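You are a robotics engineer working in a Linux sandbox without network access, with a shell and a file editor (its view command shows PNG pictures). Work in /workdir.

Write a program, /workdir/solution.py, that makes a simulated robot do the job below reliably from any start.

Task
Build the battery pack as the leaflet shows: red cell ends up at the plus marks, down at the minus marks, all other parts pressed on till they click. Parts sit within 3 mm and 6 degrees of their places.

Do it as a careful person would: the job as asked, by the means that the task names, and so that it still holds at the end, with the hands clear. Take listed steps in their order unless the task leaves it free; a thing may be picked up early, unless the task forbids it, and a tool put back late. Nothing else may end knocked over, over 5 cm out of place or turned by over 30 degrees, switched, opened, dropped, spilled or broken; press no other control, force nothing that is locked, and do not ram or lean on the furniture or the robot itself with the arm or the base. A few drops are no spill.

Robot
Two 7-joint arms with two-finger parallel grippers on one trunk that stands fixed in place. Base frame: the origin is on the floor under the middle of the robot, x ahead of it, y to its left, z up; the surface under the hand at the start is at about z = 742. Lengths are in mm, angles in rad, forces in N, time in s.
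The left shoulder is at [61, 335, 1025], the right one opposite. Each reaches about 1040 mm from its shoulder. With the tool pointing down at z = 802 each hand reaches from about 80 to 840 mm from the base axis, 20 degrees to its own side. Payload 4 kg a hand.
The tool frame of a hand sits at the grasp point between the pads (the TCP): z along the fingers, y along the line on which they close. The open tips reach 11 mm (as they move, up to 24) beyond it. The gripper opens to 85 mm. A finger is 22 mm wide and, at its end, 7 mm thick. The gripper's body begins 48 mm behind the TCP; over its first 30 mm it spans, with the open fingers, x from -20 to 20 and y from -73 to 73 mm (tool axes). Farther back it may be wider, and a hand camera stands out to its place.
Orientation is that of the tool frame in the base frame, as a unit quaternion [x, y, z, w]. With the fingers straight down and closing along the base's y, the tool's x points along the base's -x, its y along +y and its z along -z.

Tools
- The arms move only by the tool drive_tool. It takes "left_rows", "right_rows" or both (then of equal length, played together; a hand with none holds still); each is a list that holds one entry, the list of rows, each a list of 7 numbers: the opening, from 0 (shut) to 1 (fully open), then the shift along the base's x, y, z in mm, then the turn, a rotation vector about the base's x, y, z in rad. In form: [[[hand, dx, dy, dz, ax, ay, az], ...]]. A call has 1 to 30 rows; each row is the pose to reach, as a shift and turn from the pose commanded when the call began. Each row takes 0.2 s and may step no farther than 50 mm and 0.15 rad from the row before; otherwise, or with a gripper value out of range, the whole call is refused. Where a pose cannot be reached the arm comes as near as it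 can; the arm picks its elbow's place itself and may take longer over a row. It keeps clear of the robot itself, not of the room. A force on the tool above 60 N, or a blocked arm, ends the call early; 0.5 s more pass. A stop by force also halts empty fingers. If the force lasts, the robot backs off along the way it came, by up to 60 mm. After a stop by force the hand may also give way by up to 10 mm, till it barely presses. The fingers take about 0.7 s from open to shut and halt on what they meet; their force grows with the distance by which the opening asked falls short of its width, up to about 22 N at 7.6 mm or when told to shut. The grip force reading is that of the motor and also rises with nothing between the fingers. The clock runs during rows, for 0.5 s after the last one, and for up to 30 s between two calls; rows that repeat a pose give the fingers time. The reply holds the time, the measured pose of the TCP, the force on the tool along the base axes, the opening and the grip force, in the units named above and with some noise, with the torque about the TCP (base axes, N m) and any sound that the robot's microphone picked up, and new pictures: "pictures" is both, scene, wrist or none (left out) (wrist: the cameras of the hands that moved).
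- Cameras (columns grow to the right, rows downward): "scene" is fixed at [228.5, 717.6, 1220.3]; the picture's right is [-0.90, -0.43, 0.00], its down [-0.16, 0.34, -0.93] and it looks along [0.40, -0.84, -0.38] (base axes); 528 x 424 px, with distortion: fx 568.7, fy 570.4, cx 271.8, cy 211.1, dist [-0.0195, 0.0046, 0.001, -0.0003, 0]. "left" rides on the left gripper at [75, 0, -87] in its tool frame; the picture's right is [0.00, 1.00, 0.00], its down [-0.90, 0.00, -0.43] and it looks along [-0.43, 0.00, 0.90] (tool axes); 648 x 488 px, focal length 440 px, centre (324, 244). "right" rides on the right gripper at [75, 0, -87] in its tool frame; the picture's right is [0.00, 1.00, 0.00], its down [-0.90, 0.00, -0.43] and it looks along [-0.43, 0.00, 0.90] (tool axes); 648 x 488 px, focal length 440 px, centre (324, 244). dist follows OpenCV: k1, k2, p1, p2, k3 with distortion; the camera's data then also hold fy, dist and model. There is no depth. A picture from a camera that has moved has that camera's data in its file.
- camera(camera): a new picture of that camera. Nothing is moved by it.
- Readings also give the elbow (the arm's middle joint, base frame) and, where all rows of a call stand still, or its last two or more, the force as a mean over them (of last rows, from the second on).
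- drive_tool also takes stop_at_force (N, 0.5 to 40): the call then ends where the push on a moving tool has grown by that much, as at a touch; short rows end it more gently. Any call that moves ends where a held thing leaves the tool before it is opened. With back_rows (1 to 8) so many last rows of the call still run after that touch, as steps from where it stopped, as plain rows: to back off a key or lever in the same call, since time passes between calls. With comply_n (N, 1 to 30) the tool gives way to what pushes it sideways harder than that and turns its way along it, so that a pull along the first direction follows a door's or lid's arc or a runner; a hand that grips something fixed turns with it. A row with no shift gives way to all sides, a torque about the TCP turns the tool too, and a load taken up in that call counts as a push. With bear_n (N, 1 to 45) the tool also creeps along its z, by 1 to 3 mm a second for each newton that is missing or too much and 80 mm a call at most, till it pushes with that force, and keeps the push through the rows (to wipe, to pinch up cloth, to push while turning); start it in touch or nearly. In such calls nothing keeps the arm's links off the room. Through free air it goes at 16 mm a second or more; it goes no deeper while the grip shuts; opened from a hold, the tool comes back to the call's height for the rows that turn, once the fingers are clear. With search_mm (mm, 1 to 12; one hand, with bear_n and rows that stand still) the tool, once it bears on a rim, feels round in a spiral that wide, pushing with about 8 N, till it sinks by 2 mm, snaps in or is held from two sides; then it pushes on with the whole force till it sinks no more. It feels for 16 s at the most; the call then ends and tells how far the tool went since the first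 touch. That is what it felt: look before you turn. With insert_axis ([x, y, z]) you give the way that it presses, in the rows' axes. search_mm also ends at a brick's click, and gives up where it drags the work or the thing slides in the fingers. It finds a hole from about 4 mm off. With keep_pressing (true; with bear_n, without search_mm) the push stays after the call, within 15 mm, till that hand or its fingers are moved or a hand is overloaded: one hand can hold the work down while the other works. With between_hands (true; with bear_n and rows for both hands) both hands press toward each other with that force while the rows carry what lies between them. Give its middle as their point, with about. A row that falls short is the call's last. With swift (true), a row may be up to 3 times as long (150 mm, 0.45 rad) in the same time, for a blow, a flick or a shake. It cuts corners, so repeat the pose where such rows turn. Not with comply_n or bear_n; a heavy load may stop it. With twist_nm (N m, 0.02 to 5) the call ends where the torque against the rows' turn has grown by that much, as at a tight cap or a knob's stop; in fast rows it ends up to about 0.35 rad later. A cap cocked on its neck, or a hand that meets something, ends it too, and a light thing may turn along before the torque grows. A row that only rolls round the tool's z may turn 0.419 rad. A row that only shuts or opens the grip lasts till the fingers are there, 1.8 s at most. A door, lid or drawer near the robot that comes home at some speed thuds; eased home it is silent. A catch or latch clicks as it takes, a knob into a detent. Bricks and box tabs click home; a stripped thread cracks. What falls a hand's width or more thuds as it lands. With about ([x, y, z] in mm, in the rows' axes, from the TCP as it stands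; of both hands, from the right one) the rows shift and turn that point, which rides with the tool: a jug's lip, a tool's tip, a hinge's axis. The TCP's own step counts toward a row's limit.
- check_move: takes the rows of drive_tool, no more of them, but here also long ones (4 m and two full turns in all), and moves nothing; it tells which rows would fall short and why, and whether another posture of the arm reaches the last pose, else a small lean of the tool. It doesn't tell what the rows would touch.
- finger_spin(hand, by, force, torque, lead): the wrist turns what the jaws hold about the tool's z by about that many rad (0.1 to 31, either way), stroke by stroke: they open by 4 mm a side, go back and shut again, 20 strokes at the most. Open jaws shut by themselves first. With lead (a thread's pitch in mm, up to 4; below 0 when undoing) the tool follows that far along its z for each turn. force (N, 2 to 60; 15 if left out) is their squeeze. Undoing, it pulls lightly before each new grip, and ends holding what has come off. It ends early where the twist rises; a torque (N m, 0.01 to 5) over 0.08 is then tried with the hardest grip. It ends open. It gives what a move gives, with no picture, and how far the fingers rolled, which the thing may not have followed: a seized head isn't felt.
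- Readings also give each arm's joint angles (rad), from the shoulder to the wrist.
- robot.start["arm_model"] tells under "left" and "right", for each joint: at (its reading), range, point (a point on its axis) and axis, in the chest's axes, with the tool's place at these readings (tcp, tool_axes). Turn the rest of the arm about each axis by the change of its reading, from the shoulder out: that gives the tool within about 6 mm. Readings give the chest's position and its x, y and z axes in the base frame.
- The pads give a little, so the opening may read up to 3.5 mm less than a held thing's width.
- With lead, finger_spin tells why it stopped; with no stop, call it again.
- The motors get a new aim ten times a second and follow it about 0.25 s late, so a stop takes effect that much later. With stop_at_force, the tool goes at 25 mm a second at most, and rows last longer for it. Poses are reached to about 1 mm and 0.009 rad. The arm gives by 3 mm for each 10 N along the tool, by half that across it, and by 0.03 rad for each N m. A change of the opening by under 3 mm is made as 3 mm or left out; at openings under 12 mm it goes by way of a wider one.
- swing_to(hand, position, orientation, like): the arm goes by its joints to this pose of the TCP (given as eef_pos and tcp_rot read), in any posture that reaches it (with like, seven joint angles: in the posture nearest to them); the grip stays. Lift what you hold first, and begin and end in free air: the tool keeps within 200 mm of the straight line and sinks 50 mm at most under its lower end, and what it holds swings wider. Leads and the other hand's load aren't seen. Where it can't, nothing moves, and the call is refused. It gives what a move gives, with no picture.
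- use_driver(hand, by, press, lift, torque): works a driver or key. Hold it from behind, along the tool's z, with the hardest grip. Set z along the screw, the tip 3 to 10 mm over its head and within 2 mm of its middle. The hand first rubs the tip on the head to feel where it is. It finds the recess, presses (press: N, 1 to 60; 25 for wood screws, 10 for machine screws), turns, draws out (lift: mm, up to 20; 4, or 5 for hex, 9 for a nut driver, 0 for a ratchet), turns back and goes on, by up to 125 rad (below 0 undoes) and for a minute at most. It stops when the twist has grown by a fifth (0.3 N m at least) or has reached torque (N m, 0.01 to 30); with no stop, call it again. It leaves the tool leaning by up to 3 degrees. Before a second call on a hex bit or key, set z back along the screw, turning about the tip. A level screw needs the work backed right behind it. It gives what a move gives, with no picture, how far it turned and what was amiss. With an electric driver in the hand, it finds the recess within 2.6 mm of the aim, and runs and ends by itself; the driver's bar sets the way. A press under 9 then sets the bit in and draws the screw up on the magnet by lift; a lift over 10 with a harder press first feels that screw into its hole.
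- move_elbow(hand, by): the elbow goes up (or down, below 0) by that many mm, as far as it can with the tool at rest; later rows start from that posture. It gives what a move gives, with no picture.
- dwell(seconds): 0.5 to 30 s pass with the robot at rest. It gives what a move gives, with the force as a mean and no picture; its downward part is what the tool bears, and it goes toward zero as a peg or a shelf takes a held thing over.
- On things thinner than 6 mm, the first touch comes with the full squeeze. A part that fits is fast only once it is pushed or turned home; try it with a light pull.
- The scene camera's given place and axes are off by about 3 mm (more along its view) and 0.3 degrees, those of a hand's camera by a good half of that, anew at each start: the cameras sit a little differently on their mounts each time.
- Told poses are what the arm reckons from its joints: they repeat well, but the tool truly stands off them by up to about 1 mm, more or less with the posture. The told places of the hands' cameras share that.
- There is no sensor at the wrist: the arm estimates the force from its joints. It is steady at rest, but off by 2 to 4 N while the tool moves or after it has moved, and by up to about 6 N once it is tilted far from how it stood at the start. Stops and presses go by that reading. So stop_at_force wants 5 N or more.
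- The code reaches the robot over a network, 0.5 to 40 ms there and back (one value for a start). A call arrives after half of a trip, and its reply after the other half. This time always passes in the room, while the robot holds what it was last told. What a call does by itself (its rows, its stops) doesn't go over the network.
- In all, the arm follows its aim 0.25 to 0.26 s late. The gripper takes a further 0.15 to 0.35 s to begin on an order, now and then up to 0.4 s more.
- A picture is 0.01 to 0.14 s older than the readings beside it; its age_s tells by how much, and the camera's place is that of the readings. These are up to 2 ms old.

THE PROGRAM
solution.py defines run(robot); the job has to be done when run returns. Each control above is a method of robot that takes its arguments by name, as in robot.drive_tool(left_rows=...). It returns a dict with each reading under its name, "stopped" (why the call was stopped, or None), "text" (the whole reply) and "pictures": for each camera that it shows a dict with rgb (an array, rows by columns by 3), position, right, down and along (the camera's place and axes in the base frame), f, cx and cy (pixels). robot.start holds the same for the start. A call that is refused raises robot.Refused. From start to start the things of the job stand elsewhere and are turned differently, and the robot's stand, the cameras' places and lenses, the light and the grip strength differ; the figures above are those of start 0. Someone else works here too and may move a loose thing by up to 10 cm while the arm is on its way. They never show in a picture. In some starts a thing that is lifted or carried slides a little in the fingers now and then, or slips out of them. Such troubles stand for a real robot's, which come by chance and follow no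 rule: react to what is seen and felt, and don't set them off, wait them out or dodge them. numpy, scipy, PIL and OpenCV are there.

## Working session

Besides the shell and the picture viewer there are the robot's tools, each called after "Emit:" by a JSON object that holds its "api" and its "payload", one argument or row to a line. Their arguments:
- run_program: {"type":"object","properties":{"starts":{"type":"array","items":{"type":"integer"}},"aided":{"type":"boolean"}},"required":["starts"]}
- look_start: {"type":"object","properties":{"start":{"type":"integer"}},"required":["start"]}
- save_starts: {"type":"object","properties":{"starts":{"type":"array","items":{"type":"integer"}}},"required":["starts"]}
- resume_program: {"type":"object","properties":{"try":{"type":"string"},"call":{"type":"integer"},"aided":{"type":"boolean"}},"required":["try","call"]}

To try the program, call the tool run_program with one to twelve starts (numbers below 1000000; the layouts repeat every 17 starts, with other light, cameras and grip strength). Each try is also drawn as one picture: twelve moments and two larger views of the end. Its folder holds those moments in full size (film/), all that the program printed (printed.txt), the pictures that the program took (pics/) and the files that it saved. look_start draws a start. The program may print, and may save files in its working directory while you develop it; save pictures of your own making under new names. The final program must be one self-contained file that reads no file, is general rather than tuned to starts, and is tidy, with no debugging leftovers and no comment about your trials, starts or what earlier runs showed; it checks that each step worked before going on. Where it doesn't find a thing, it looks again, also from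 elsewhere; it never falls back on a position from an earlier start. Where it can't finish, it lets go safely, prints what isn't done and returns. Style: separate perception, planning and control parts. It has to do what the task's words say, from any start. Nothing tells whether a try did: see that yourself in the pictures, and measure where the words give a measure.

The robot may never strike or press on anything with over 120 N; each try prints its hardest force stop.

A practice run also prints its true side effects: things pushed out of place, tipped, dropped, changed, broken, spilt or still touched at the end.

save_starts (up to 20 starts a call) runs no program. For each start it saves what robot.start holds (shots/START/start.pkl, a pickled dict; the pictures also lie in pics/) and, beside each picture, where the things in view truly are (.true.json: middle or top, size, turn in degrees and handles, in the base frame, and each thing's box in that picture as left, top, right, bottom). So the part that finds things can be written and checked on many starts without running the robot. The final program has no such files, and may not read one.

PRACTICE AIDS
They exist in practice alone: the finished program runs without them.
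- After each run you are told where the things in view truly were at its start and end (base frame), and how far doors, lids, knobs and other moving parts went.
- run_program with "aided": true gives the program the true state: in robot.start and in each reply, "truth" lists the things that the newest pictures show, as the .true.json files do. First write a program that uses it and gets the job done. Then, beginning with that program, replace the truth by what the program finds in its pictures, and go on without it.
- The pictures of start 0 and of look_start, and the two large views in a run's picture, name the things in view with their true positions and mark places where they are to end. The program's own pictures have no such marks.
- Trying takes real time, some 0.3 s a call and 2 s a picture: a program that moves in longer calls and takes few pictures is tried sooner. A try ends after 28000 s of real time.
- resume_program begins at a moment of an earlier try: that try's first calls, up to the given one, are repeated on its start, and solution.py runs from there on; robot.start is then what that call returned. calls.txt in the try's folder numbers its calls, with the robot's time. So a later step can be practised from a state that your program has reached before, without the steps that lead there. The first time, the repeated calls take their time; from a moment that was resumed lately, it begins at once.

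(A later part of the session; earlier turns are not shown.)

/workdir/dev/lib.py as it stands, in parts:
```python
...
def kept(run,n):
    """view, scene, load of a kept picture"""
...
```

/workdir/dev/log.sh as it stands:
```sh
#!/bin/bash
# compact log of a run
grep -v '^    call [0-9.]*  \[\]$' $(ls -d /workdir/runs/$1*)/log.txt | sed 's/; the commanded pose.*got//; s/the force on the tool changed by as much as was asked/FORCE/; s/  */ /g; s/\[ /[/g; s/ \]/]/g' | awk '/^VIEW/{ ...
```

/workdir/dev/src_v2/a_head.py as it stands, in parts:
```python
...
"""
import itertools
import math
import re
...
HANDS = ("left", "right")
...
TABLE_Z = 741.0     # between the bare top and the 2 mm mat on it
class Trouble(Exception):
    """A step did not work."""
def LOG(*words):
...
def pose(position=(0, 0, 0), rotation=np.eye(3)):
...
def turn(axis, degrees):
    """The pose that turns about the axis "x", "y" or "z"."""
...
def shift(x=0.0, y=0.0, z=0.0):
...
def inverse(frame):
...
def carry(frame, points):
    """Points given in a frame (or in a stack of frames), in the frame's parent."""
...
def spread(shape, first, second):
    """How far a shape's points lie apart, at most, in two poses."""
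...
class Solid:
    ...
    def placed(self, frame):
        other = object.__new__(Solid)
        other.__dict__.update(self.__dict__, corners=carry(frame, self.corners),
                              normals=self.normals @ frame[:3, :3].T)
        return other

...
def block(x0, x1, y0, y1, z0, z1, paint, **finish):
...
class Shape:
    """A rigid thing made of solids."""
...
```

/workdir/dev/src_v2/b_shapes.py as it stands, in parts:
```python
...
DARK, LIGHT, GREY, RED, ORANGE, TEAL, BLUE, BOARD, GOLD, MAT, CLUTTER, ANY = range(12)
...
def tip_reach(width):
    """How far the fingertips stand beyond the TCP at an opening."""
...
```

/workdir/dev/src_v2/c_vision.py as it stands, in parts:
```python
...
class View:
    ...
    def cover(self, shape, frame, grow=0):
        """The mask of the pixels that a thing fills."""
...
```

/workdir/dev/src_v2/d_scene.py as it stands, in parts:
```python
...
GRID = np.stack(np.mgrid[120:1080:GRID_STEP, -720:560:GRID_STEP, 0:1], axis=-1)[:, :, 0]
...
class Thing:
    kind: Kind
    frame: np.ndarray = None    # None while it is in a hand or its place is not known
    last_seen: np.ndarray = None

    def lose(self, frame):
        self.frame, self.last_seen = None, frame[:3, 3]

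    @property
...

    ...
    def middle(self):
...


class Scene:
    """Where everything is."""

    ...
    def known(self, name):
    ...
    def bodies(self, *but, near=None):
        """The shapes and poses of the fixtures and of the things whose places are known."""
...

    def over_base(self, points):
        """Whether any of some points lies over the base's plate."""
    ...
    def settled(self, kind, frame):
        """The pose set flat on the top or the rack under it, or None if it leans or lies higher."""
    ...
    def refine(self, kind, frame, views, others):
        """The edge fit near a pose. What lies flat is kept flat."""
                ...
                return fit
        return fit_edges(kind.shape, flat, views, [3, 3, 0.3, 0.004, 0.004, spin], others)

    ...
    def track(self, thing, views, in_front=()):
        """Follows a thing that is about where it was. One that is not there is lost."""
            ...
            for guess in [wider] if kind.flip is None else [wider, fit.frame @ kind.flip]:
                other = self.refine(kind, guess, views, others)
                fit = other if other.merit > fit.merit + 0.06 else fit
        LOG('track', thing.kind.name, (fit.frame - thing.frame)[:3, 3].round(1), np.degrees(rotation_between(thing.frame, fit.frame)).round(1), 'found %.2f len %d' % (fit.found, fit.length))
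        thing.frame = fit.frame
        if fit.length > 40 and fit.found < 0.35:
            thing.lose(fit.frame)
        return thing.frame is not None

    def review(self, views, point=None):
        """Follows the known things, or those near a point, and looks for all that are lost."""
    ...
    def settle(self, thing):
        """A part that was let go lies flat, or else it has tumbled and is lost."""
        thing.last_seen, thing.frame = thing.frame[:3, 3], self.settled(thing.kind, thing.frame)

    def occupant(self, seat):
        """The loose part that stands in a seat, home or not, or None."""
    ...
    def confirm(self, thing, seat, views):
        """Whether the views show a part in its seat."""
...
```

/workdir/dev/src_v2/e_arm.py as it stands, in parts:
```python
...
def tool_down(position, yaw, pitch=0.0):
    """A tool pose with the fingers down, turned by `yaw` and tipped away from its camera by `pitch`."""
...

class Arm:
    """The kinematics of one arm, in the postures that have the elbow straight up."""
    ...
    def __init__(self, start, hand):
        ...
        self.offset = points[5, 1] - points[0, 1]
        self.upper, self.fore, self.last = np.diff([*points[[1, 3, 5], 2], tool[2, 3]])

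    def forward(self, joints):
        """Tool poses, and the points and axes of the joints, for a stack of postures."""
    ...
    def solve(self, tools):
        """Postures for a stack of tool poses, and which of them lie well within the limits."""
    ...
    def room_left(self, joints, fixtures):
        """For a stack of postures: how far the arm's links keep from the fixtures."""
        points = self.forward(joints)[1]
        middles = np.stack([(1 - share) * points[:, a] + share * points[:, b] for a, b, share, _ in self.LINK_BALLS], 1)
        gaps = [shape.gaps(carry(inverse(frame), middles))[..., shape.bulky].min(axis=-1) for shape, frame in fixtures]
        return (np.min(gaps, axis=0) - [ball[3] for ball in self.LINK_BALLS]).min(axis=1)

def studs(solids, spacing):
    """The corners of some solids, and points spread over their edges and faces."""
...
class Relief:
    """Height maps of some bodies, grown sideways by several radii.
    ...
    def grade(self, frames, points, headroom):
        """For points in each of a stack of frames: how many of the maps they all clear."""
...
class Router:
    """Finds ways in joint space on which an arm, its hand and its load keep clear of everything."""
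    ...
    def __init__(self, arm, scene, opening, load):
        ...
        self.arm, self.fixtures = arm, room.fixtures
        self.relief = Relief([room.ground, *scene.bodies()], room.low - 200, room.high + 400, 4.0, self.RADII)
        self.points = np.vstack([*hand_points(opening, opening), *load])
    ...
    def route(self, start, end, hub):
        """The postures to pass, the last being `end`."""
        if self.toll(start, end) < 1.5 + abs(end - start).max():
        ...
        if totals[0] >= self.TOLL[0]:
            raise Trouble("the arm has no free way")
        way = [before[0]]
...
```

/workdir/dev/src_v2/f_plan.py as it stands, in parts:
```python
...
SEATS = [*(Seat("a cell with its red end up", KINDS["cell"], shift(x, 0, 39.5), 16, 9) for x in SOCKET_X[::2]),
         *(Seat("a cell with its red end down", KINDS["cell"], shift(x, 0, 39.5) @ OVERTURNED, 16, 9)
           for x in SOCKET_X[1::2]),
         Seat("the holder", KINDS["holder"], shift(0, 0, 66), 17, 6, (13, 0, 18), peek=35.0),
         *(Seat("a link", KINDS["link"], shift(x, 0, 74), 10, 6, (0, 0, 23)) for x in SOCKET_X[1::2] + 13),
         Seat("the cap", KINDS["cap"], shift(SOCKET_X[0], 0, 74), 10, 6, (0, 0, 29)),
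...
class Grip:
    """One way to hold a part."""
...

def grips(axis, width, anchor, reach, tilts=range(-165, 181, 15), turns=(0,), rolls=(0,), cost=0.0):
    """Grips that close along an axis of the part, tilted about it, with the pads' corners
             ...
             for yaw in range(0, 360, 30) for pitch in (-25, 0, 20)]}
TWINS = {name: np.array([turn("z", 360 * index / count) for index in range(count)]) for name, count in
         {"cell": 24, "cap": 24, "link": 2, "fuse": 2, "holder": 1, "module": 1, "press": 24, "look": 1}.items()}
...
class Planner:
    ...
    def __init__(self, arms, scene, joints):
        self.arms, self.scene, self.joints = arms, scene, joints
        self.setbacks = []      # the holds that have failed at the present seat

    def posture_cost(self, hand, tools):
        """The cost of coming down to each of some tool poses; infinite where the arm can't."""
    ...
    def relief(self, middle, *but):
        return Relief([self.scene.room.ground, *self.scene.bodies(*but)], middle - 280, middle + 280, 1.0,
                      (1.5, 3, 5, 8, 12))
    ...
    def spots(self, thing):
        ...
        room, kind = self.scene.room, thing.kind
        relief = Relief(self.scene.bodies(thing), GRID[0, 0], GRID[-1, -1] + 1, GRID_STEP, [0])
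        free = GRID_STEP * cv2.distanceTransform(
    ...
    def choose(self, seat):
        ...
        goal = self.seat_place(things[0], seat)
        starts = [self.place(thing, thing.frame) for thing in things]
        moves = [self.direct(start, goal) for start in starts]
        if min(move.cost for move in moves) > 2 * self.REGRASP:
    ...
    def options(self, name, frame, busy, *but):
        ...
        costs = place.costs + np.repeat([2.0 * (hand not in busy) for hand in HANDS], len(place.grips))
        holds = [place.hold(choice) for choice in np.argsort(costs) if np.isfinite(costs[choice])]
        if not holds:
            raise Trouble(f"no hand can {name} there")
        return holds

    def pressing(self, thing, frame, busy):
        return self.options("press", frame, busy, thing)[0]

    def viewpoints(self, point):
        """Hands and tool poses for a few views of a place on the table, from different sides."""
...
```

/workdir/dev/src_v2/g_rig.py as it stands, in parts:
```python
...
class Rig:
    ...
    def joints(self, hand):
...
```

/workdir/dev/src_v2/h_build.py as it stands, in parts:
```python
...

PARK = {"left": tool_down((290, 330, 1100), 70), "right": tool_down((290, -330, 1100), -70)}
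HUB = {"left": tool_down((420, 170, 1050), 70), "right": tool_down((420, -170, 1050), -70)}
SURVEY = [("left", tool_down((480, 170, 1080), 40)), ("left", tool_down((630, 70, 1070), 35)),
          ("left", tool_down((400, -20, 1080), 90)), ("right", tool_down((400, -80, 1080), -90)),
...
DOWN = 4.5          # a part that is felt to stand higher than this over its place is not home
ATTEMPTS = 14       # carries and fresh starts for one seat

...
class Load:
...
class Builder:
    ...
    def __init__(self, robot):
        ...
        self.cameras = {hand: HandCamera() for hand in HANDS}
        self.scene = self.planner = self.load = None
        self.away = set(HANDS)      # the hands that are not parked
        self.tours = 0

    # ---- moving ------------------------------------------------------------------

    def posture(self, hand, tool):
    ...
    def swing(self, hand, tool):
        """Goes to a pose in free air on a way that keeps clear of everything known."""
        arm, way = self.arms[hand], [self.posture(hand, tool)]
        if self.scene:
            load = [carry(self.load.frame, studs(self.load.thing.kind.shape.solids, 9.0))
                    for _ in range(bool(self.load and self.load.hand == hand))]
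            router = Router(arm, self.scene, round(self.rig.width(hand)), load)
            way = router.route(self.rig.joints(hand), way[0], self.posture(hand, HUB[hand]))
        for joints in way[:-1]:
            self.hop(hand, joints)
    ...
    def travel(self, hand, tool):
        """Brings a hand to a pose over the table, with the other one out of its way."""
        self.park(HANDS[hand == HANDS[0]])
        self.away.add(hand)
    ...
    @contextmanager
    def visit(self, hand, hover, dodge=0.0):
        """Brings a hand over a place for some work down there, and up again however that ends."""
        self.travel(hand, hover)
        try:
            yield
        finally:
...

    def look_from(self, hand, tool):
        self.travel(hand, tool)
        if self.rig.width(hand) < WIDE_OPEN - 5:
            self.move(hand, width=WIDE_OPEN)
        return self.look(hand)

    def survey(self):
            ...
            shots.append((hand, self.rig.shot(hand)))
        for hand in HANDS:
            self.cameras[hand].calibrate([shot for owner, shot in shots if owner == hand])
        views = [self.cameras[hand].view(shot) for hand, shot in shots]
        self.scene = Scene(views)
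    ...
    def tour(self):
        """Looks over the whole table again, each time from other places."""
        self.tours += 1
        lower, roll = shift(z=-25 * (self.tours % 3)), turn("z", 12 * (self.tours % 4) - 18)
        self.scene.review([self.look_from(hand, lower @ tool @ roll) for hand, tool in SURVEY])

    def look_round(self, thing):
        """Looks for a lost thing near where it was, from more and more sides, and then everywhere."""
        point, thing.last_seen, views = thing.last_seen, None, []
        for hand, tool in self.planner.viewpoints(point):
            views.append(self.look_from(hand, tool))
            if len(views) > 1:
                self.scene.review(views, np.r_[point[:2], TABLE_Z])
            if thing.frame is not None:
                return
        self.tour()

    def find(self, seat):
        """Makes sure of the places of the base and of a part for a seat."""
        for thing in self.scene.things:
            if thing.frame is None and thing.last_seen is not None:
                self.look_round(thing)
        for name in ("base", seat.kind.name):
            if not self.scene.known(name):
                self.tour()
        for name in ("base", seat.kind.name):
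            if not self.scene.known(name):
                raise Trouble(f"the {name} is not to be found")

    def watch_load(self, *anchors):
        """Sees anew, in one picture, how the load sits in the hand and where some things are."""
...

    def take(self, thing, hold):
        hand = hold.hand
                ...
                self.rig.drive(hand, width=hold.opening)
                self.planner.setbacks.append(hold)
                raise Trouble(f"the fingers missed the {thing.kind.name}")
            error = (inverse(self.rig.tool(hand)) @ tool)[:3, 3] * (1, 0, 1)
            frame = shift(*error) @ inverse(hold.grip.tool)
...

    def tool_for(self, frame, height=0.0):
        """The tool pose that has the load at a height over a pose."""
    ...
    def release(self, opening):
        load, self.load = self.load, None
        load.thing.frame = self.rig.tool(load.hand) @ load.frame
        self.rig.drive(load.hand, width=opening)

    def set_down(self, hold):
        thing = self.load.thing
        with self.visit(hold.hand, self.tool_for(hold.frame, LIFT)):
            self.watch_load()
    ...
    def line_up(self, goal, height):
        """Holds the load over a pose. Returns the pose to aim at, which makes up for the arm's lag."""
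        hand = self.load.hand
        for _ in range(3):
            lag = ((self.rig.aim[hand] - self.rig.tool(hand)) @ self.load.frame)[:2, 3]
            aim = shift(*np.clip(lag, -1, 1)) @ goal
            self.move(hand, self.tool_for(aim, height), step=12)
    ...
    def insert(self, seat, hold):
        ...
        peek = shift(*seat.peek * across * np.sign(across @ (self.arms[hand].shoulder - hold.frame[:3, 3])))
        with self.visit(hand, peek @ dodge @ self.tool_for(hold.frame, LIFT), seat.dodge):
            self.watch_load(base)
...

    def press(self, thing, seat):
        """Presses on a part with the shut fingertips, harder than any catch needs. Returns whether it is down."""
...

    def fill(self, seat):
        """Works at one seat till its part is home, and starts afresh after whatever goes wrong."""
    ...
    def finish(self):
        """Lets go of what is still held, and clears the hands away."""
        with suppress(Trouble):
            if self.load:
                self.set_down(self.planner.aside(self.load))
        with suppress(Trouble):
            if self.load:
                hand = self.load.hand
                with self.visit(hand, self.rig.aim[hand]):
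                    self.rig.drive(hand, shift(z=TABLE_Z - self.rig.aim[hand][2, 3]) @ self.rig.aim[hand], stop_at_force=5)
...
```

View /workdir/dev/m1.png

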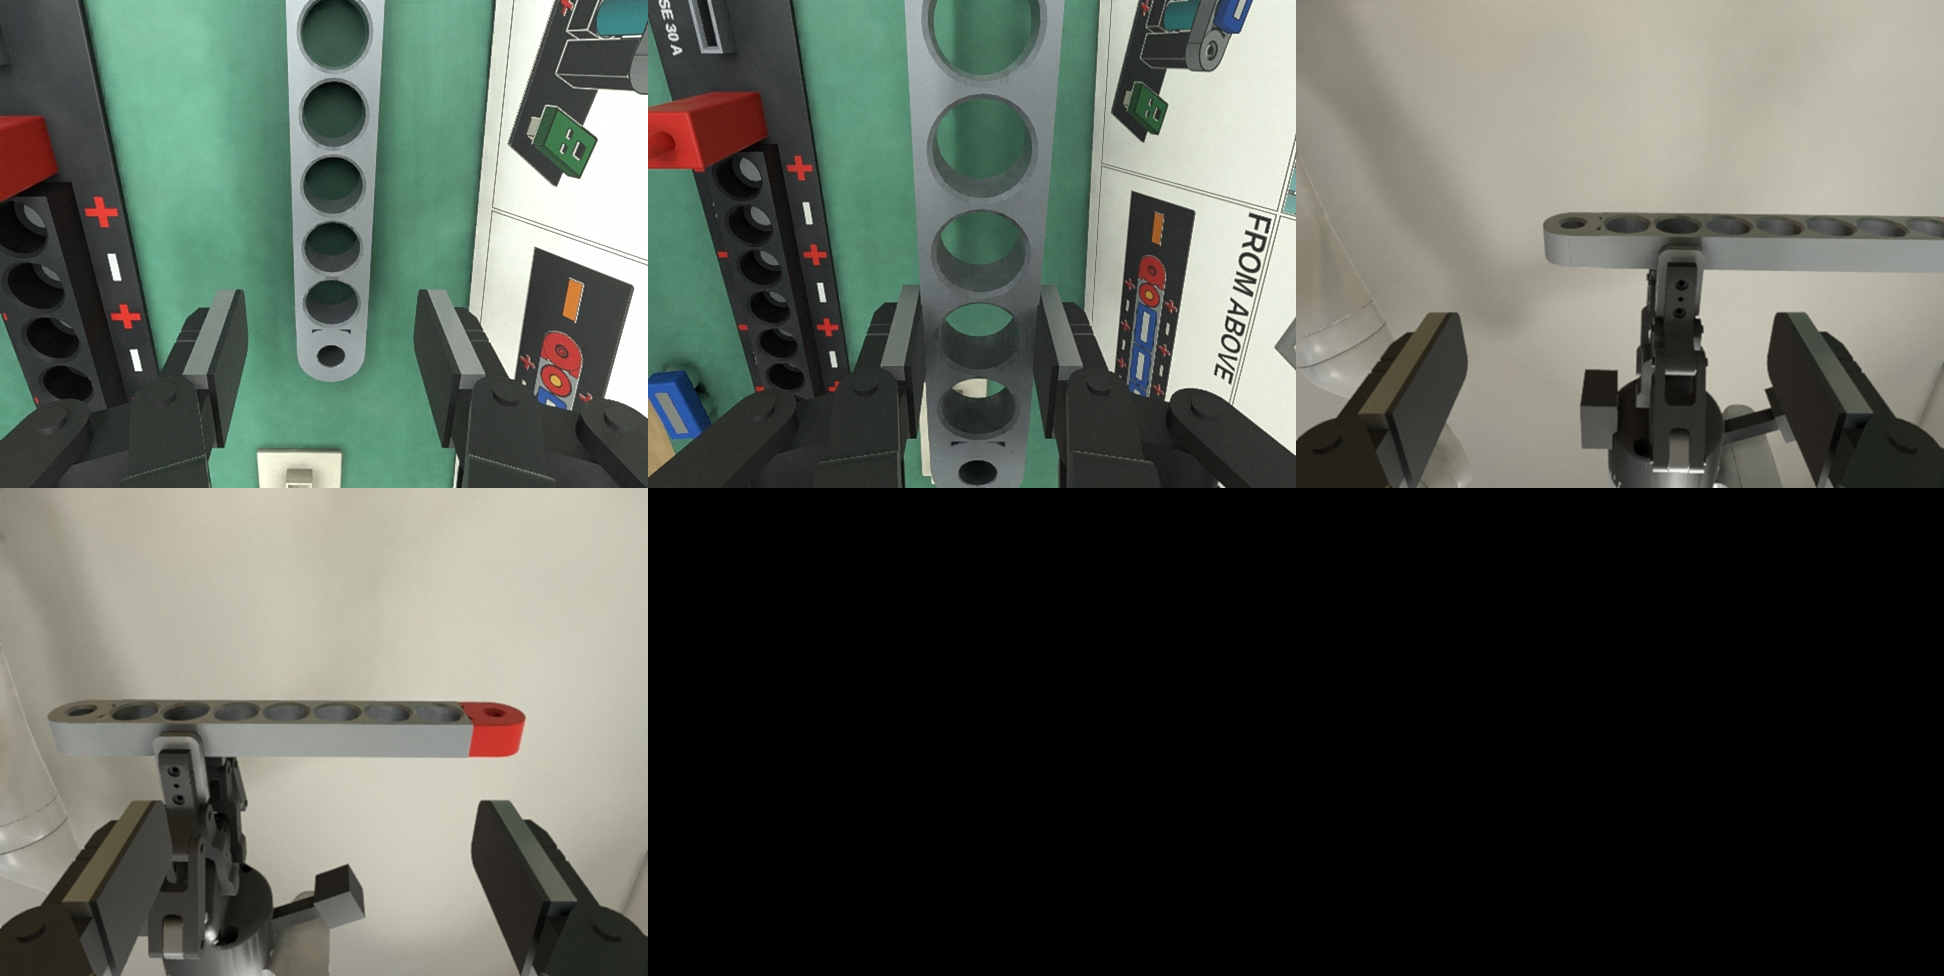

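```bash
cd /workdir && python - <<'E'
import re
def sub(f,a,b,n=1):
    s=open(f).read(); assert s.count(a)>=1,(f,a); assert n==0 or s.count(a)==n,(f,a,s.count(a)); open(f,'w').write(s.replace(a,b))
d='src/d_scene.py'
sub(d,'''    frame: np.ndarray = None    # None while it is in a hand or its place is not known
    last_seen: np.ndarray = None

    def lose(self, frame):
        self.frame, self.last_seen = None, frame[:3, 3]
''','''    frame: np.ndarray = None        # None while its place is not known
    last_seen: np.ndarray = None    # the pose in which it was lost, till it has been looked for

    def lose(self):
        if self.frame is not None:
            self.frame, self.last_seen = None, self.frame
''')
sub(d,'"""Where everything is."""','"""Where everything is that no hand holds."""')
sub(d,'''    def over_base(self, points):''','''    def missing(self):
        """The things that were lost and have not been looked for yet."""
        return [thing for thing in self.things if thing.frame is None and thing.last_seen is not None]

    def obstacles(self, *but):
        """The bodies to keep clear of. What was lost on the table may still be there."""
        shadows = [(thing.kind.shape, self.settled(thing.kind, thing.last_seen)) for thing in self.missing()]
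        return self.bodies(*but) + [(shape, frame) for shape, frame in shadows if frame is not None]

    def over_base(self, points):''')
sub(d,"[3, 3, 0.3, 0.004, 0.004, spin]","[3, 3, 0.7 if kind.name == \"base\" else 0.3, 0.004, 0.004, spin]")
sub(d,'''        thing.frame = fit.frame
        if fit.length > 40 and fit.found < 0.35:
            thing.lose(fit.frame)
        return thing.frame is not None''','''        if fit.length > 40 and fit.found < 0.35:
            thing.lose()
        else:
            thing.frame = fit.frame
        return thing.frame is not None''')
sub(d,"thing.last_seen, thing.frame = thing.frame[:3, 3], self.settled(thing.kind, thing.frame)","thing.last_seen, thing.frame = thing.frame, self.settled(thing.kind, thing.frame)")

e='src/e_arm.py'
sub(e,'''        self.upper, self.fore, self.last = np.diff([*points[[1, 3, 5], 2], tool[2, 3]])
''','''        self.upper, self.fore, self.last = np.diff([*points[[1, 3, 5], 2], tool[2, 3]])
        self.other_arm = Shape([block(-400, 90, -90, 90, -30, 450, ANY)]), pose(PARK[other(hand)][:3, 3])
''')
sub(e,'''"""For a stack of postures: how far the arm's links keep from the fixtures."""''','''"""For a stack of postures: how far the arm's links keep from the fixtures and from the other, parked arm."""''')
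sub(e,"for shape, frame in fixtures]\n        return (np.min","\n                for shape, frame in [*fixtures, self.other_arm]]\n        return (np.min")
sub(e,".min(axis=-1) \n",".min(axis=-1)\n")
sub(e,'''class Arm:''','''def other(hand):
    return HANDS[hand == HANDS[0]]


PARK = {"left": tool_down((290, 330, 1100), 70), "right": tool_down((290, -330, 1100), -70)}
HUB = {"left": tool_down((420, 170, 1050), 70), "right": tool_down((420, -170, 1050), -70)}


class Arm:''')
sub(e,"*scene.bodies()]","*scene.obstacles()]")
sub(d,'''                other = self.refine(kind, guess, views, others)
                fit = other if other.merit > fit.merit + 0.06 else fit''','''                rival = self.refine(kind, guess, views, others)
                fit = rival if rival.merit > fit.merit + 0.06 else fit''')
sub('src/a_head.py','''        other = object.__new__(Solid)
        other.__dict__.update(self.__dict__, corners=carry(frame, self.corners),
                              normals=self.normals @ frame[:3, :3].T)
        return other''','''        moved = copy.copy(self)
        moved.corners, moved.normals = carry(frame, self.corners), self.normals @ frame[:3, :3].T
        return moved''')
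sub('src/a_head.py','import itertools\n','import copy\nimport itertools\n')

f='src/f_plan.py'
s=open(f).read()
a=s.index('def grips(');b=s.index('TWINS = {')
s=s[:a]+'''def grips(axis, width, anchor, reach, tilts=range(-165, 181, 15), turns=(0,), rolls=(0,), asides=(0,), cost=0.0):
    """Grips that close along an axis of the part, tilted about it, with the pads' corners `reach` beyond a point.
    A roll sets the pads askew, for a part that lies far off; they are set aside for one that is hemmed in."""
    closing = {"x": turn("z", 90), "y": np.eye(4), "z": turn("y", 90) @ turn("z", 90)}[axis]
    for tilt, half_turn, roll, aside in itertools.product(tilts, turns, rolls, asides):
        slant = math.radians(abs((tilt + 45) % 90 - 45))
        depth = (reach - 8 * math.sin(slant)) / math.cos(slant)
        tool = (shift(*anchor) @ closing @ turn("x", roll) @ turn("y", 180 + tilt) @ turn("z", half_turn)
                @ shift(aside, 0, depth - tip_reach(width)))
        yield Grip(tool, width, cost + abs(roll) / 4 + 4.0 * bool(aside), not roll and not aside)


PRESS_GAP = 2.5     # a press is planned to this far over its point
BOTH_WAYS, ASKEW, SQUARE = (0, 180), (-15, 15), (-90, 0, 90, 180)
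FROM_ABOVE, FROM_ASIDE = range(-45, 46, 15), [*range(-135, -44, 15), *range(45, 136, 15)]
GRIPS = {
    "cell": [*grips("y", 21, (0, 0, 18), 7, range(-90, 91, 15)),
             *grips("y", 21, (0, 0, -18), 7, range(90, 271, 15)),
             *grips("y", 21, (0, 0, 0), 6, FROM_ASIDE, cost=0.5),
             *grips("y", 21, (0, 0, 0), 3, (-90, 90), asides=(-30, -10, 10, 30), cost=1.0),
             *grips("z", 70, (0, 0, 0), 6, (0,), BOTH_WAYS, asides=(-7, 0, 7), cost=4.0)],
    "holder": [grip for x in (0, -40, 40, -75, 75) for rolls, reach in (((0,), 5.5), (ASKEW, -1))
               for grip in grips("y", 31, (x, 0, 9), reach, FROM_ABOVE, BOTH_WAYS, rolls, cost=abs(x) / 20)],
    "link": [*grips("y", 22.6, (0, 0, 16), 3.5), *grips("x", 50, (0, 0, 16), 3.5, cost=1.0),
             *grips("y", 22.6, (0, 0, 16), 3.5, FROM_ABOVE, rolls=ASKEW),
             *grips("y", 22.6, (0, 0, 16), 3.5, (0, 180), asides=(-19, 19)),
             *grips("x", 50, (0, 0, 16), 3.5, SQUARE, asides=(-7, 7), cost=1.0),
             *grips("z", 23, (0, 0, 11.5), 5, (-90, 90), BOTH_WAYS, asides=(-13, 13), cost=1.0)],
    "cap": [*grips("y", 24, (0, 0, 16), 3.5), *grips("y", 24, (0, 0, 16), 3.5, SQUARE, asides=(-6, 6)),
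            *grips("z", 29, (0, 0, 14.5), 6, (0,), BOTH_WAYS, asides=(-5, 5), cost=1.0)],
    "module": [*grips("x", 30, (0, 0, 14), 3.5, turns=BOTH_WAYS), *grips("y", 50, (0, 0, 14), 3.5, turns=BOTH_WAYS),
               *grips("x", 30, (0, 0, 14), 3.5, FROM_ABOVE, BOTH_WAYS, ASKEW),
               *grips("x", 30, (0, 0, 14), 3.5, (0, 180), BOTH_WAYS, asides=(-19, 19)),
               *grips("y", 50, (0, 0, 14), 3.5, SQUARE, BOTH_WAYS, asides=(-8, 8))],
    "fuse": [*grips("x", 28.8, (0, 0, 10), 2.0, (-60, -45, -30, 30, 45, 60)),
             *grips("x", 28.8, (0, 0, 17), 2.0, cost=1.5), *grips("z", 32, (0, 0, 16), 2.0, cost=5.0),
             *grips("x", 28.8, (0, 0, 20), 2.0, (-90, 90), asides=(-10, 10), cost=1.0)],
    "press": [Grip(shift(z=PRESS_GAP) @ turn("y", 180 + tilt) @ shift(8 * np.sign(tilt), 0, -tip_reach(0)),
                   0, abs(tilt) / 5, True) for tilt in range(-30, 31, 10)],
    "look": [Grip(turn("z", yaw) @ shift(-45 - 2.4 * pitch, 0, 100 - pitch) @ turn("y", 180 - pitch), 71, 0.0, False)
             for yaw in range(0, 360, 30) for pitch in (-25, 0, 20)]}
'''+s[b:]
open(f,'w').write(s)
sub(f,"*self.scene.bodies(*but)], middle","*self.scene.obstacles(*but)], middle")
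sub(f,"Relief(self.scene.bodies(thing), GRID","Relief(self.scene.obstacles(thing), GRID")
sub(f,'''        starts = [self.place(thing, thing.frame) for thing in things]
''','''        if not np.isfinite(goal.costs).any():
            raise Trouble("no hand can get at its place")
        starts = [self.place(thing, thing.frame) for thing in things]
''')
sub(f,'''    def viewpoints(self, point):''','''    def dragging(self, thing):
        """A press on top of a part, and the level direction in which the part has most room to go."""
        skin, relief = carry(thing.frame, thing.kind.shape.skin[0]), self.relief(thing.middle, thing)
        top = skin[(skin[:, 2] - 0.2 * np.linalg.norm(skin - thing.middle, axis=1)).argmax()]
        ways = np.array([turn("z", angle)[:3, 0] for angle in range(0, 360, 15)])
        upper = skin[skin[:, 2] > skin[:, 2].min() + 4]
        room = sum(relief.grade(np.array([pose(reach * way) for way in ways]), upper, 0) for reach in (4, 12, 25, 45))
        slimness = 1 - np.ptp(skin @ ways.T, axis=0) / (2 * thing.kind.shape.radius)
        return self.pressing(thing, pose(top), HANDS), ways[(room + 4 * slimness + self.random.random(len(ways))).argmax()]

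    def viewpoints(self, point):''')
sub(f,'''        self.setbacks = []      # the holds that have failed at the present seat
''','''        self.setbacks = []      # the holds that have failed at the present seat
        self.random = np.random.default_rng(0)
''')

h='src/h_build.py'
sub(h,'''PARK = {"left": tool_down((290, 330, 1100), 70), "right": tool_down((290, -330, 1100), -70)}
HUB = {"left": tool_down((420, 170, 1050), 70), "right": tool_down((420, -170, 1050), -70)}
''','')
sub(h,'''        self.tours = 0
''','''        self.tours = 0
        self.bumped = False         # a hand has met something that the scene does not know of
''')
sub(h,'''            self.load = None
            load.thing.lose(self.rig.tool(load.hand) @ load.frame)
            raise Trouble(f"the {load.thing.kind.name} slipped out of the hand")
        if stopped:
            raise Trouble(stopped)
''','''            self.unload().lose()
            raise Trouble(f"the {load.thing.kind.name} slipped out of the hand")
        if stopped:
            self.bumped = True
            raise Trouble(stopped)

    def unload(self):
        """Hands the load back to the scene, at the pose in which it was held."""
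        load, self.load = self.load, None
        load.thing.frame = self.rig.tool(load.hand) @ load.frame
        self.scene.things.append(load.thing)
        return load.thing

    def holds(self, hand):
        return self.load is not None and self.load.hand == hand
''')
sub(h,'''        arm, way = self.arms[hand], [self.posture(hand, tool)]
        if self.scene:
            load = [carry(self.load.frame, studs(self.load.thing.kind.shape.solids, 9.0))
                    for _ in range(bool(self.load and self.load.hand == hand))]
            router = Router(arm, self.scene, round(self.rig.width(hand)), load)
            way = router.route(self.rig.joints(hand), way[0], self.posture(hand, HUB[hand]))
''','''        way = [self.posture(hand, tool)]
        if self.scene:
            load = [carry(self.load.frame, studs(self.load.thing.kind.shape.solids, 9.0))] if self.holds(hand) else []
            router = Router(self.arms[hand], self.scene, round(self.rig.width(hand)), load)
            way = router.route(self.rig.joints(hand), way[0], self.posture(hand, HUB[hand]))
        if not way:
            self.move(hand, shift(z=40.0 * (self.rig.aim[hand][2, 3] < HUB[hand][2, 3])) @ self.rig.aim[hand])
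            raise Trouble("the arm has no free way")
''')
sub(e,'''        """The postures to pass, the last being `end`."""''','''        """The postures to pass, the last being `end`; none if there is no free way."""''')
sub(e,'''            raise Trouble("the arm has no free way")''','''            return []''')
sub(h,"self.park(HANDS[hand == HANDS[0]])","self.park(other(hand))")
sub(h,'''    def visit(self, hand, hover, dodge=0.0):
        """Brings a hand over a place for some work down there, and up again however that ends."""
        self.travel(hand, hover)
        try:
''','''    def visit(self, hold, hover, dodge=0.0):
        """Brings a hand over a place for some work down there, and up again however that ends."""
        hand, load = hold.hand, self.load
        try:
            self.travel(hand, hover)
        except Trouble:
            self.planner.setbacks += [hold] * (self.load is load)
            raise
        try:
''')
sub(h,'''    def look_from(self, hand, tool):
        self.travel(hand, tool)
        if self.rig.width(hand) < WIDE_OPEN - 5:
            self.move(hand, width=WIDE_OPEN)
        return self.look(hand)
''','''    def looks(self, viewpoints):
        """Yields the views from those of some hands and tool poses that can be reached."""
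        for hand, tool in viewpoints:
            with suppress(Trouble):
                self.travel(hand, tool)
                if not self.holds(hand) and self.rig.width(hand) < WIDE_OPEN - 5:
                    self.move(hand, width=WIDE_OPEN)
                view = self.look(hand)
                if self.holds(hand):
                    view.hidden |= view.cover(self.load.thing.kind.shape, view.tool @ self.load.frame, grow=6)
                yield view
''')
sub(h,'''        self.tours += 1
''','''        self.tours, self.bumped = self.tours + 1, False
''')
sub(h,'''        self.scene.review([self.look_from(hand, lower @ tool @ roll) for hand, tool in SURVEY])
''','''        if views := list(self.looks((hand, lower @ tool @ roll) for hand, tool in SURVEY)):
            self.scene.review(views)
''')
s=open(h).read()
a=s.index('    def look_round(');b=s.index('    def watch_load(')
s=s[:a]+'''    def look_round(self, thing):
        """Looks for a lost thing near where it was, from more and more sides, and then everywhere."""
        point, views = np.r_[thing.last_seen[:2, 3], TABLE_Z], []
        for view in self.looks(self.planner.viewpoints(point)):
            views.append(view)
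            if len(views) > 1:
                self.scene.review(views, point)
            if thing.frame is not None:
                return
        self.tour()
        thing.last_seen = None

    def find(self, name):
        """Looks for all that was lost, and makes sure that a thing of one kind is known."""
        for thing in self.scene.missing():
            if thing.frame is None:
                self.look_round(thing)
        if self.bumped or not self.scene.known(name):
            self.tour()
        if not self.scene.known(name) or not self.scene.known("base"):
            raise Trouble(f"the {name} is not to be found")

'''+s[b:]
a=s.index('    def take(');b=s.index('    def tool_for(')
s=s[:a]+'''    def sight(self, thing, hand):
        """Takes a close look at a thing that the hand is about to touch."""
        before = thing.frame
        if not self.scene.track(thing, [self.look(hand)]) or spread(thing.kind.shape, thing.frame, before) > 6:
            raise Trouble(f"the {thing.kind.name} is not where it was")

    def take(self, thing, hold):
        hand = hold.hand
        with self.visit(hold, shift(z=LIFT) @ hold.tool):
            self.move(hand, width=hold.opening)
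            thing.frame = hold.frame
            self.sight(thing, hand)
            tool = thing.frame @ hold.grip.tool
            thing.lose()
            if not self.rig.drive(hand, shift(z=LIFT - 25) @ tool, tool, stop_at_force=TOUCH):
                self.rig.drive(hand, width=0)
            LOG('grip', self.rig.width(hand), 'servo', (self.rig.tool(hand) - tool)[:3, 3].round(1), self.rig.force(hand))
            if abs(self.rig.width(hand) - hold.grip.width) > 4:
                self.rig.drive(hand, width=hold.opening)
                self.planner.setbacks.append(hold)
                raise Trouble(f"the fingers missed the {thing.kind.name}")
            error = (inverse(self.rig.tool(hand)) @ tool)[:3, 3] * (1, 0, 1)
            frame = shift(*error) @ inverse(hold.grip.tool)
            self.scene.things.remove(thing)
            self.load = Load(thing, hand, hold.grip, frame, frame)

'''+s[b:]
open(h,'w').write(s)
sub(h,'''        load, self.load = self.load, None
        load.thing.frame = self.rig.tool(load.hand) @ load.frame
        self.rig.drive(load.hand, width=opening)
''','''        hand = self.load.hand
        self.unload()
        self.rig.drive(hand, width=opening)
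''')
sub(h,"with self.visit(hold.hand, self.tool_for(hold.frame, LIFT)):","with self.visit(hold, self.tool_for(hold.frame, LIFT)):")
sub(h,'''                self.planner.setbacks.append(hold)
                raise Trouble(f"something lies where''','''                self.planner.setbacks.append(hold)
                self.bumped = True
                raise Trouble(f"something lies where''')
sub(h,"with self.visit(hand, peek @ dodge","with self.visit(hold, peek @ dodge")
s=open(h).read()
a=s.index('    def press(');b=s.index('    def fill(')
s=s[:a]+'''    def touch(self, hand, tool, clearance):
        """Brings the fingertips down till they bear; the last of the way, they go slowly."""
        self.move(hand, shift(z=LIFT - 25) @ tool, shift(z=clearance) @ tool, stop_at_force=TOUCH)
        self.rig.drive(hand, shift(z=-12) @ tool, step=1.3, stop_at_force=TOUCH)

    def press(self, thing, seat):
        """Presses on a part with the shut fingertips, harder than any catch needs. Returns whether it is down."""
        base, clicks = self.scene.base, self.rig.clicks
        hold = self.planner.pressing(thing, base.frame @ seat.frame @ shift(*seat.button), self.away)
        hand, place = hold.hand, inverse(base.frame) @ hold.tool
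        self.move(hand, width=0)
        with self.visit(hold, shift(z=LIFT) @ hold.tool):
            self.sight(base, hand)
            tool = base.frame @ place
            self.touch(hand, tool, seat.entry + 5)
            self.push_home(hand, seat.catch, 36)
            height = (self.rig.tool(hand) - tool)[2, 3] + PRESS_GAP
            LOG('pressed', (self.rig.tool(hand) - tool)[:3, 3].round(1) + (0, 0, 2.5), self.rig.force(hand), 'clicks', self.rig.clicks)
        self.move(hand, width=WIDE_OPEN)
        return self.rig.clicks > clicks or abs(height) < DOWN

    def dislodge(self, thing):
        """Draws a part that no grip fits toward the open, with the shut fingertips on its top."""
        try:
            hold, way = self.planner.dragging(thing)
            LOG('DRAG', hold.hand, hold.frame[:3, 3].round(), way.round(2))
            self.move(hold.hand, width=0)
            with self.visit(hold, shift(z=LIFT) @ hold.tool):
                self.sight(thing, hold.hand)
                self.touch(hold.hand, hold.tool, 5)
                start = shift(z=-1.5) @ self.rig.aim[hold.hand]
                self.rig.drive(hold.hand, start, shift(*DRAG * way) @ start, step=4, stop_at_force=25)
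        finally:
            thing.lose()

    # ---- the steps of the leaflet ------------------------------------------------

    def attempt(self, seat):
        """One go at a seat. Returns the part once it is home, and None if it has only come nearer to that."""
        scene, clicks = self.scene, self.rig.clicks
        self.find("base")
        if self.load:
            self.set_down(self.planner.aside(self.load))
        self.find(seat.kind.name)
        thing = scene.occupant(seat)
        if thing and (not seat.button or self.press(thing, seat)):
            return thing
        thing, move = self.planner.choose(seat)
        LOG('PLAN', seat.label, thing.middle.round(), move.take.hand, 'seats' if move.seats else 'table', round(move.cost, 1), GRIPS[seat.kind.name].index(move.take.grip))
        if move.cost > HOPELESS:
            return self.dislodge(thing)
        self.take(thing, move.take)
        if not move.seats:
            return self.set_down(move.leave)
        self.insert(seat, move.leave)
        down = not seat.button or self.rig.clicks > clicks or self.press(thing, seat)
        seen = scene.confirm(thing, seat, [self.look(*self.away)])
        if (down and seen) or (seat.button and self.rig.clicks > clicks):
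            return thing
        thing.lose()
        raise Trouble("it does not go home")

'''+s[b:]
a=s.index('        with suppress(Trouble):\n            if self.load:\n                hand = self.load.hand');b=s.index('        for hand in HANDS:\n            with suppress(Trouble):\n                self.park')
s=s[:a]+'''        with suppress(Trouble):
            if self.load:
                hand, top = self.load.hand, self.rig.aim[self.load.hand]
                self.rig.drive(hand, shift(z=TABLE_Z - top[2, 3]) @ top, stop_at_force=5)
                self.release(self.load.grip.width + 14)
                self.rig.drive(hand, top, step=20)
'''+s[b:]
s=s.replace('''ATTEMPTS = 14 ''','''DRAG = 22.0         # how far a fingertip draws a part that can't be gripped
ATTEMPTS = 20 ''')
open(h,'w').write(s)
E
dev/make.sh; cat dev/make.sh; grep -n "lose(" src/*.py; grep -n "look_from" src/*.py; python -c "
import sys; sys.path.insert(0,'dev')
from lib import *
print({k:len(v) for k,v in GRIPS.items()})"
```

```text
1938 solution.py
#!/bin/bash
cd /workdir && cat src/[a-h]_*.py > solution.py && python -m py_compile solution.py && wc -l solution.py
src/d_scene.py:112:    def lose(self):
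src/d_scene.py:296:            thing.lose()
src/h_build.py:52:            self.unload().lose()
src/h_build.py:214:            thing.lose()
src/h_build.py:349:            thing.lose()
src/h_build.py:375:        thing.lose()
{'cell': 54, 'holder': 210, 'link': 82, 'cap': 36, 'module': 148, 'fuse': 58, 'press': 7, 'look': 36}
```

```bash
cd /workdir && python - <<'E'
def sub(f,a,b,n=1):
    s=open(f).read(); assert s.count(a)>=1,(f,a); assert n==0 or s.count(a)==n,(f,a,s.count(a)); open(f,'w').write(s.replace(a,b))
f='src/f_plan.py'; h='src/h_build.py'
sub(f,'''        holds = [place.hold(choice) for choice in np.argsort(costs) if np.isfinite(costs[choice])]
        if not holds:
            raise Trouble(f"no hand can {name} there")
        return holds

    def pressing(self, thing, frame, busy):
        return self.options("press", frame, busy, thing)[0]
''','''        return [place.hold(choice) for choice in np.argsort(costs) if np.isfinite(costs[choice])]

    def pressing(self, thing, frame, busy):
        holds = self.options("press", frame, busy, thing)
        if not holds:
            raise Trouble(f"no hand can get at the {thing.kind.name}")
        return holds[0]
''')
sub(h,'''    def find(self, name):
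        """Looks for all that was lost, and makes sure that a thing of one kind is known."""''','''    def find(self, *names):
        """Looks for all that was lost, and makes sure that a thing of each of some kinds is known."""''')
sub(h,'''        if self.bumped or not self.scene.known(name):
            self.tour()
        if not self.scene.known(name) or not self.scene.known("base"):
            raise Trouble(f"the {name} is not to be found")
''','''        if self.bumped or not all(map(self.scene.known, names)):
            self.tour()
        for name in names:
            if not self.scene.known(name):
                raise Trouble(f"the {name} is not to be found")
''')
sub(h,'''        self.find("base")
        if self.load:
            self.set_down(self.planner.aside(self.load))
        self.find(seat.kind.name)
''','''        if self.load:
            self.find("base")
            self.set_down(self.planner.aside(self.load))
        self.find("base", seat.kind.name)
''')
E
cat > dev/stress.py <<'E'
"""python dev/stress.py P KINDS [seed]: appends to solution.py a hook that drops carried parts (practice only)"""
import sys
open('/workdir/solution.py','a').write('''

_hop = Builder.hop
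_RNG = []
_DROPS = {}
def hop(self, hand, joints, tool=None, splits=3):
    if not _RNG:
        _RNG.append(np.random.default_rng(int(abs(self.rig.robot.start["left_eef_pos"][0]) * 10) + %s))
    rng = _RNG[0]
    if self.holds(hand) and splits == 3 and tool is not None and self.load.thing.kind.name in %r:
        key = len(self.scene.seated)
        if rng.random() < %s and _DROPS.get(key, 0) < 2:
            _DROPS[key] = _DROPS.get(key, 0) + 1
            now = self.rig.joints(hand)
            _hop(self, hand, now + rng.uniform(0.7, 0.99) * (joints - now))
            LOG('TROUBLE (made) drop at', self.rig.tool(hand)[:3, 3].round())
            self.rig.drive(hand, width=self.load.grip.width + 14)
            self.rig.drive(hand, width=0)
            self.check()
    _hop(self, hand, joints, tool, splits)
Builder.hop = hop
''' % (sys.argv[3] if len(sys.argv)>3 else 0, sys.argv[2].split(','), sys.argv[1]))
E
python dev/resume.py 030_start4 54; python dev/stress.py 0.6 holder,link,cap,module,fuse; cat dev/t.sh
```

```text
1939 solution.py
try 030_start4 call 274
#!/bin/bash
# troubles of all tries of a run
for d in /workdir/runs/$1*; do echo "== $(basename $d) ended:$(grep -c ^ended $d/log.txt) takes:$(grep -c ^grip $d/log.txt)"
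awk '/^PLAN/{plan=$0} /^VIEW/{v=$2} /TROUBLE|REFUSED|^pressed|^found|^dig|thud|stopped/{ if($0~/stopped/ && $0~/changed by as much/ && $0!~/thud/) next; if(v==0 && $0~/^found|^dig/) next; print "  V" v, substr($0,1,130), ($0~/TROUBLE/? "<" substr(plan,6):"")}' $d/log.txt | sed 's/  */ /g; s/\[ /[/g' | uniq; done
```

```bash
cd /workdir && python - <<'E'
def sub(f,a,b,n=1):
    s=open(f).read(); assert s.count(a)>=1,(f,a); assert n==0 or s.count(a)==n,(f,a,s.count(a)); open(f,'w').write(s.replace(a,b))
sub('src/h_build.py','''        if self.load:
            self.find("base")
            self.set_down''','''        self.find("base")
        if self.load:
            self.set_down''')
E
python dev/resume.py 030_start4 54; python dev/stress.py 0.6 holder,link,cap,module,fuse
```

```text
1939 solution.py
try 030_start4 call 274
```

Emit:
{"api": "resume_program", "payload": {
  "try": "030_start4",
  "call": 274,
  "aided": true
}}

```text
start 4: the program ran to its end; ended at 1633 s after 303 calls; force stops 0; side effects: none; picture: runs/031_start4/film.png
truly, at the start (base frame, mm): battery pack base middle [615.0, -113.0, 783.0], turned -92.0 degrees; teal battery cell middle [443.0, 7.0, 775.0], turned 104.0 degrees; teal battery cell middle [620.0, 121.0, 781.0], turned -93.0 degrees; teal battery cell middle [660.0, 119.0, 781.0], turned -93.0 degrees; teal battery cell middle [700.0, 117.0, 781.0], turned -93.0 degrees; teal battery cell middle [602.0, 170.0, 781.0], turned -93.0 degrees; teal battery cell middle [642.0, 168.0, 781.0], turned -93.0 degrees; teal battery cell middle [725.0, 254.0, 777.0], turned -48.0 degrees; upper cell holder middle [732.0, -59.0, 751.0], turned -96.0 degrees; blue cell link middle [430.0, -162.0, 751.0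], turned 168.0 degrees; blue cell link middle [373.0, -231.0, 751.0], turned 130.0 degrees; blue cell link middle [642.0, -343.0, 753.0], turned 100.0 degrees; red terminal cap middle [542.0, -199.0, 756.0], turned -69.0 degrees; green protection module middle [562.0, -376.0, 752.0], turned -14.0 degrees; orange blade fuse middle [461.0, -289.0, 745.0], turned -77.0 degrees; white spacer bar middle [583.0, 286.0, 754.0], turned -93.0 degrees
truly, at the end (base frame, mm): battery pack base middle [615.0, -111.0, 783.0], turned -92.0 degrees; teal battery cell middle [701.0, -73.0, 753.0], turned -6.0 degrees; teal battery cell middle [614.0, -136.0, 782.0], turned -43.0 degrees; teal battery cell middle [612.0, -188.0, 782.0], turned -48.0 degrees; teal battery cell middle [616.0, -84.0, 782.0], turned -134.0 degrees; teal battery cell middle [613.0, -162.0, 782.0], turned 58.0 degrees; teal battery cell middle [617.0, -58.0, 782.0], turned -46.0 degrees; teal battery cell middle [618.0, -32.0, 782.0], turned -42.0 degrees; upper cell holder middle [742.0, -61.0, 751.0], turned -97.0 degrees; blue cell link middle [430.0, -162.0, 751.0], turned 168.0 degrees; blue cell link middle [373.0, -231.0, 751.0], turned 130.0 degrees; blue cell link middle [642.0, -343.0, 753.0], turned 100.0 degrees; red terminal cap middle [542.0, -199.0, 756.0], turned -69.0 degrees; green protection module middle [562.0, -376.0, 752.0], turned -14.0 degrees; orange blade fuse middle [461.0, -289.0, 745.0], turned -77.0 degrees
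Stopped: the holder could not be fitted: the fingers missed the holder. Not fitted: the holder, a link, a link, a link, the cap, the module, the fuse.
```

```bash
cd /workdir && dev/log.sh 031_start4 | head -60 | cut -c1-200; ls runs/031_start4/view* | wc -l
```

```text
V1 V2 V3 V4 V5 V6 V7 track base [-0.9 1.3 0.6] [0.3 -0.2 -0.1] found 0.83 len 11575
track holder [0. 0.4 0.] [0. -0. 0.1] found 0.80 len 4049
track rack [-2.6 -0.2 -0.1] [0. 0. -0.1] found 0.82 len 3881
track stand [-0.7 -0.1 0.] [-0.1 -0. 0.2] found 0.95 len 1067
track link [-0. -0. -0.] [-0. -0. 0.] found 0.99 len 764
track link [0.1 -0.3 0.] [-0. 0. -0.] found 0.96 len 578
track link [-0.6 0.3 -0.] [0. -0. -0.] found 0.94 len 346
track module [0.1 0.3 -0.] [-0. -0. 0.1] found 0.73 len 908
track fuse [-0.1 -0.1 0.] [0. -0. -0.] found 0.92 len 492
track cap [-0.1 -0.2 0.] [0. -0. 3.3] found 0.90 len 482
found cell [556. -6. 754.] up [0.1 0.99 0.08]
PLAN a cell with its red end down [556. -6. 754.] right table 25.7 22
V8 track cell [-0.2 -0.7 1.8] [0.4 -1. -0.] found 0.96 len 450
grip 20.7 servo [0.3 -0.3 0.4] [0.2 -2.7 -0.5]
V9 in hand cell [-0.5 0.4 -0.6] [0.1 2.2 0.1] found 0.79 len 479
 call 695.1 stopped in row 9 (right hand): FORCE []
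set down [-0.1 -0.2 1.8] [1. -1.9 4.1]
PLAN a cell with its red end down [444. 108. 775.] right seats 1.4 19
V10 track cell [-0.7 1.2 0.1] [0. 0.1 -0.7] found 0.92 len 384
grip 21.3 servo [0. -0.1 -0.] [0.2 -1.7 0.5]
 call 709.6 stopped in row 6 (right hand): the held thing left the tool; the commanded pose is now the measured one []
TROUBLE the cell slipped out of the hand
V11 V12 track base [1.5 -0.8 -1.1] [0. 0.2 -0.] found 0.85 len 1455
track rack [0.1 -0.7 0.2] [-0. -0.1 0.1] found 0.80 len 1498
found cell [444. 110. 775.] up [-0. -0. -1.]
PLAN a cell with its red end down [444. 110. 775.] right seats 1.4 19
V13 track cell [0.2 -0.1 0.] [0. 0.1 -0.9] found 0.91 len 384
grip 20.7 servo [-0.3 0.1 -0.3] [-1.3 -1.2 2.9]
V14 in hand cell [1. 0.4 -1.] [-0. 0.4 0.] found 0.90 len 631
track base [-0.7 -0.3 1.7] [-0.2 -0.2 0.2] found 0.81 len 2550
V15 in hand cell [0.6 0.1 -0.8] [0. 0. 0.] found 0.92 len 476
track base [0. 0.3 0.2] [0. -0. -0.1] found 0.81 len 3280
lag [-0.1 -0.] now [-0.4 0.4 20.2]
 call 745.3 stopped in row 24 (right hand): FORCE []
ended [-0.6 0.1 -0.9] [-0.2 -2.3 1.3] clicks 0
V16 track base [0.2 -0.4 -0.2] [-0.1 0. 0.] found 0.82 len 3255
confirm cell [-0.4 0.3 -0.1] [0.7 0.1 -0.7] found 0.99 len 243
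PLAN the holder [734. -59. 751.] right seats 6.2 8
V17 track holder [0.7 -1. 0.1] [0. 0.1 0.2] found 0.93 len 2230
 call 756.1 stopped in row 3 (right hand): FORCE []
grip 44.7 servo [0.4 -0.1 17.3] [1.7 -1.5 0.9]
TROUBLE the fingers missed the holder
V18 V19 track base [-1.9 -0.4 -0.4] [0.4 0.2 -0.] found 0.81 len 6490
track rack [-1.2 1.9 0.] [0. 0.1 0.1] found 0.78 len 1164
found holder [734. -60. 751.] up [-0. 0. 1.]
PLAN the holder [734. -60. 751.] right seats 8.2 9
V20 track holder [0.5 -0.5 0.1] [0. 0.1 0.] found 0.96 len 1810
 call 805.2 stopped in row 3 (right hand): FORCE []
grip 44.7 servo [0. 0. 17.2] [-0.5 -1.4 0.7]
TROUBLE the fingers missed the holder
V21 V22 track base [0.8 -1.1 -0.9] [-0.2 0. -0.3] found 0.75 len 6975
track rack [-0.4 -1.6 -0.1] [-0. 0. 0.1] found 0.80 len 686
found holder [734. -60. 751.] up [-0. 0. 1.]
PLAN the holder [734. -60. 751.] right seats 14.4 8
V23 track holder [1. 0.6 0.1] [-0.1 0.1 0.1] found 0.93 len 2230
 call 859.7 stopped in row 3 (right hand): FORCE []
grip 44.7 servo [1.3 0.2 17.2] [-1.1 -2.2 2.9]
TROUBLE the fingers missed the holder
V24 V25 track base [-0.8 0.9 0.9] [0.2 -0.1 0.3] found 0.82 len 6320
track rack [0.4 1.5 0.] [-0. -0. -0.1] found 0.78 len 1164
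75
```

```bash
cd /workdir && cat > dev/pl2.py <<'E'
from lib import *
v,sc,ld=kept('030_start4',55)
arms={h:Arm(sc.start,h) for h in HANDS}
pl=Planner(arms,sc,lambda h:arms[h].solve(PARK[h][None])[0][0])
th=[t for t in sc.all('cell')]; print([t.frame is not None and t.middle for t in th])
th[0].frame=sc.settled(KINDS['cell'],shift(706,-73,752.5)@turn('z',-6)@turn('x',90))
t=time.time(); thing,m=pl.choose(SEATS[6]); print(time.time()-t,m.cost,m.take.hand,GRIPS['cell'].index(m.take.grip),m.take.opening,'\n',m.take.tool)
h,w=pl.dragging(thing); print(h.hand,h.frame[:3,3],w,'\n',h.tool)
hd=sc.all('holder')[0]; hd.frame=sc.settled(hd.kind,shift(480,60,756)@turn('z',-80)@turn('x',90)@shift(z=-9)); print(hd.frame)
t=time.time(); thing,m=pl.choose(SEATS[7]); print(time.time()-t,m.cost)
h,w=pl.dragging(hd); print(h.hand,h.frame[:3,3],w)
E
python dev/pl2.py; dev/make.sh; python dev/stress.py 0.4 cell,holder,link,cap,module,fuse
```

```text
[False]
2.1687307357788086 52.98171786538622 right 53 84.0 
 [[ -0.99   0.1   -0.   699.04]
 [  0.1    0.99   0.   -72.27]
 [  0.     0.    -1.   762.53]
 [  0.     0.     0.     1.  ]]
right [707.87 -70.85 762.91] [-1.  0.  0.] 
 [[ -0.71   0.71   0.   707.87]
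 [  0.71   0.71  -0.   -70.85]
 [ -0.     0.    -1.   789.24]
 [  0.     0.     0.     1.  ]]
[[  0.17   0.    -0.98 488.86]
 [ -0.98   0.    -0.17  61.56]
 [  0.     1.     0.   755.5 ]
 [  0.     0.     0.     1.  ]]
0.5587890148162842 inf
right [480.  60. 771.] [-0.97 -0.26  0.  ]
1939 solution.py
```

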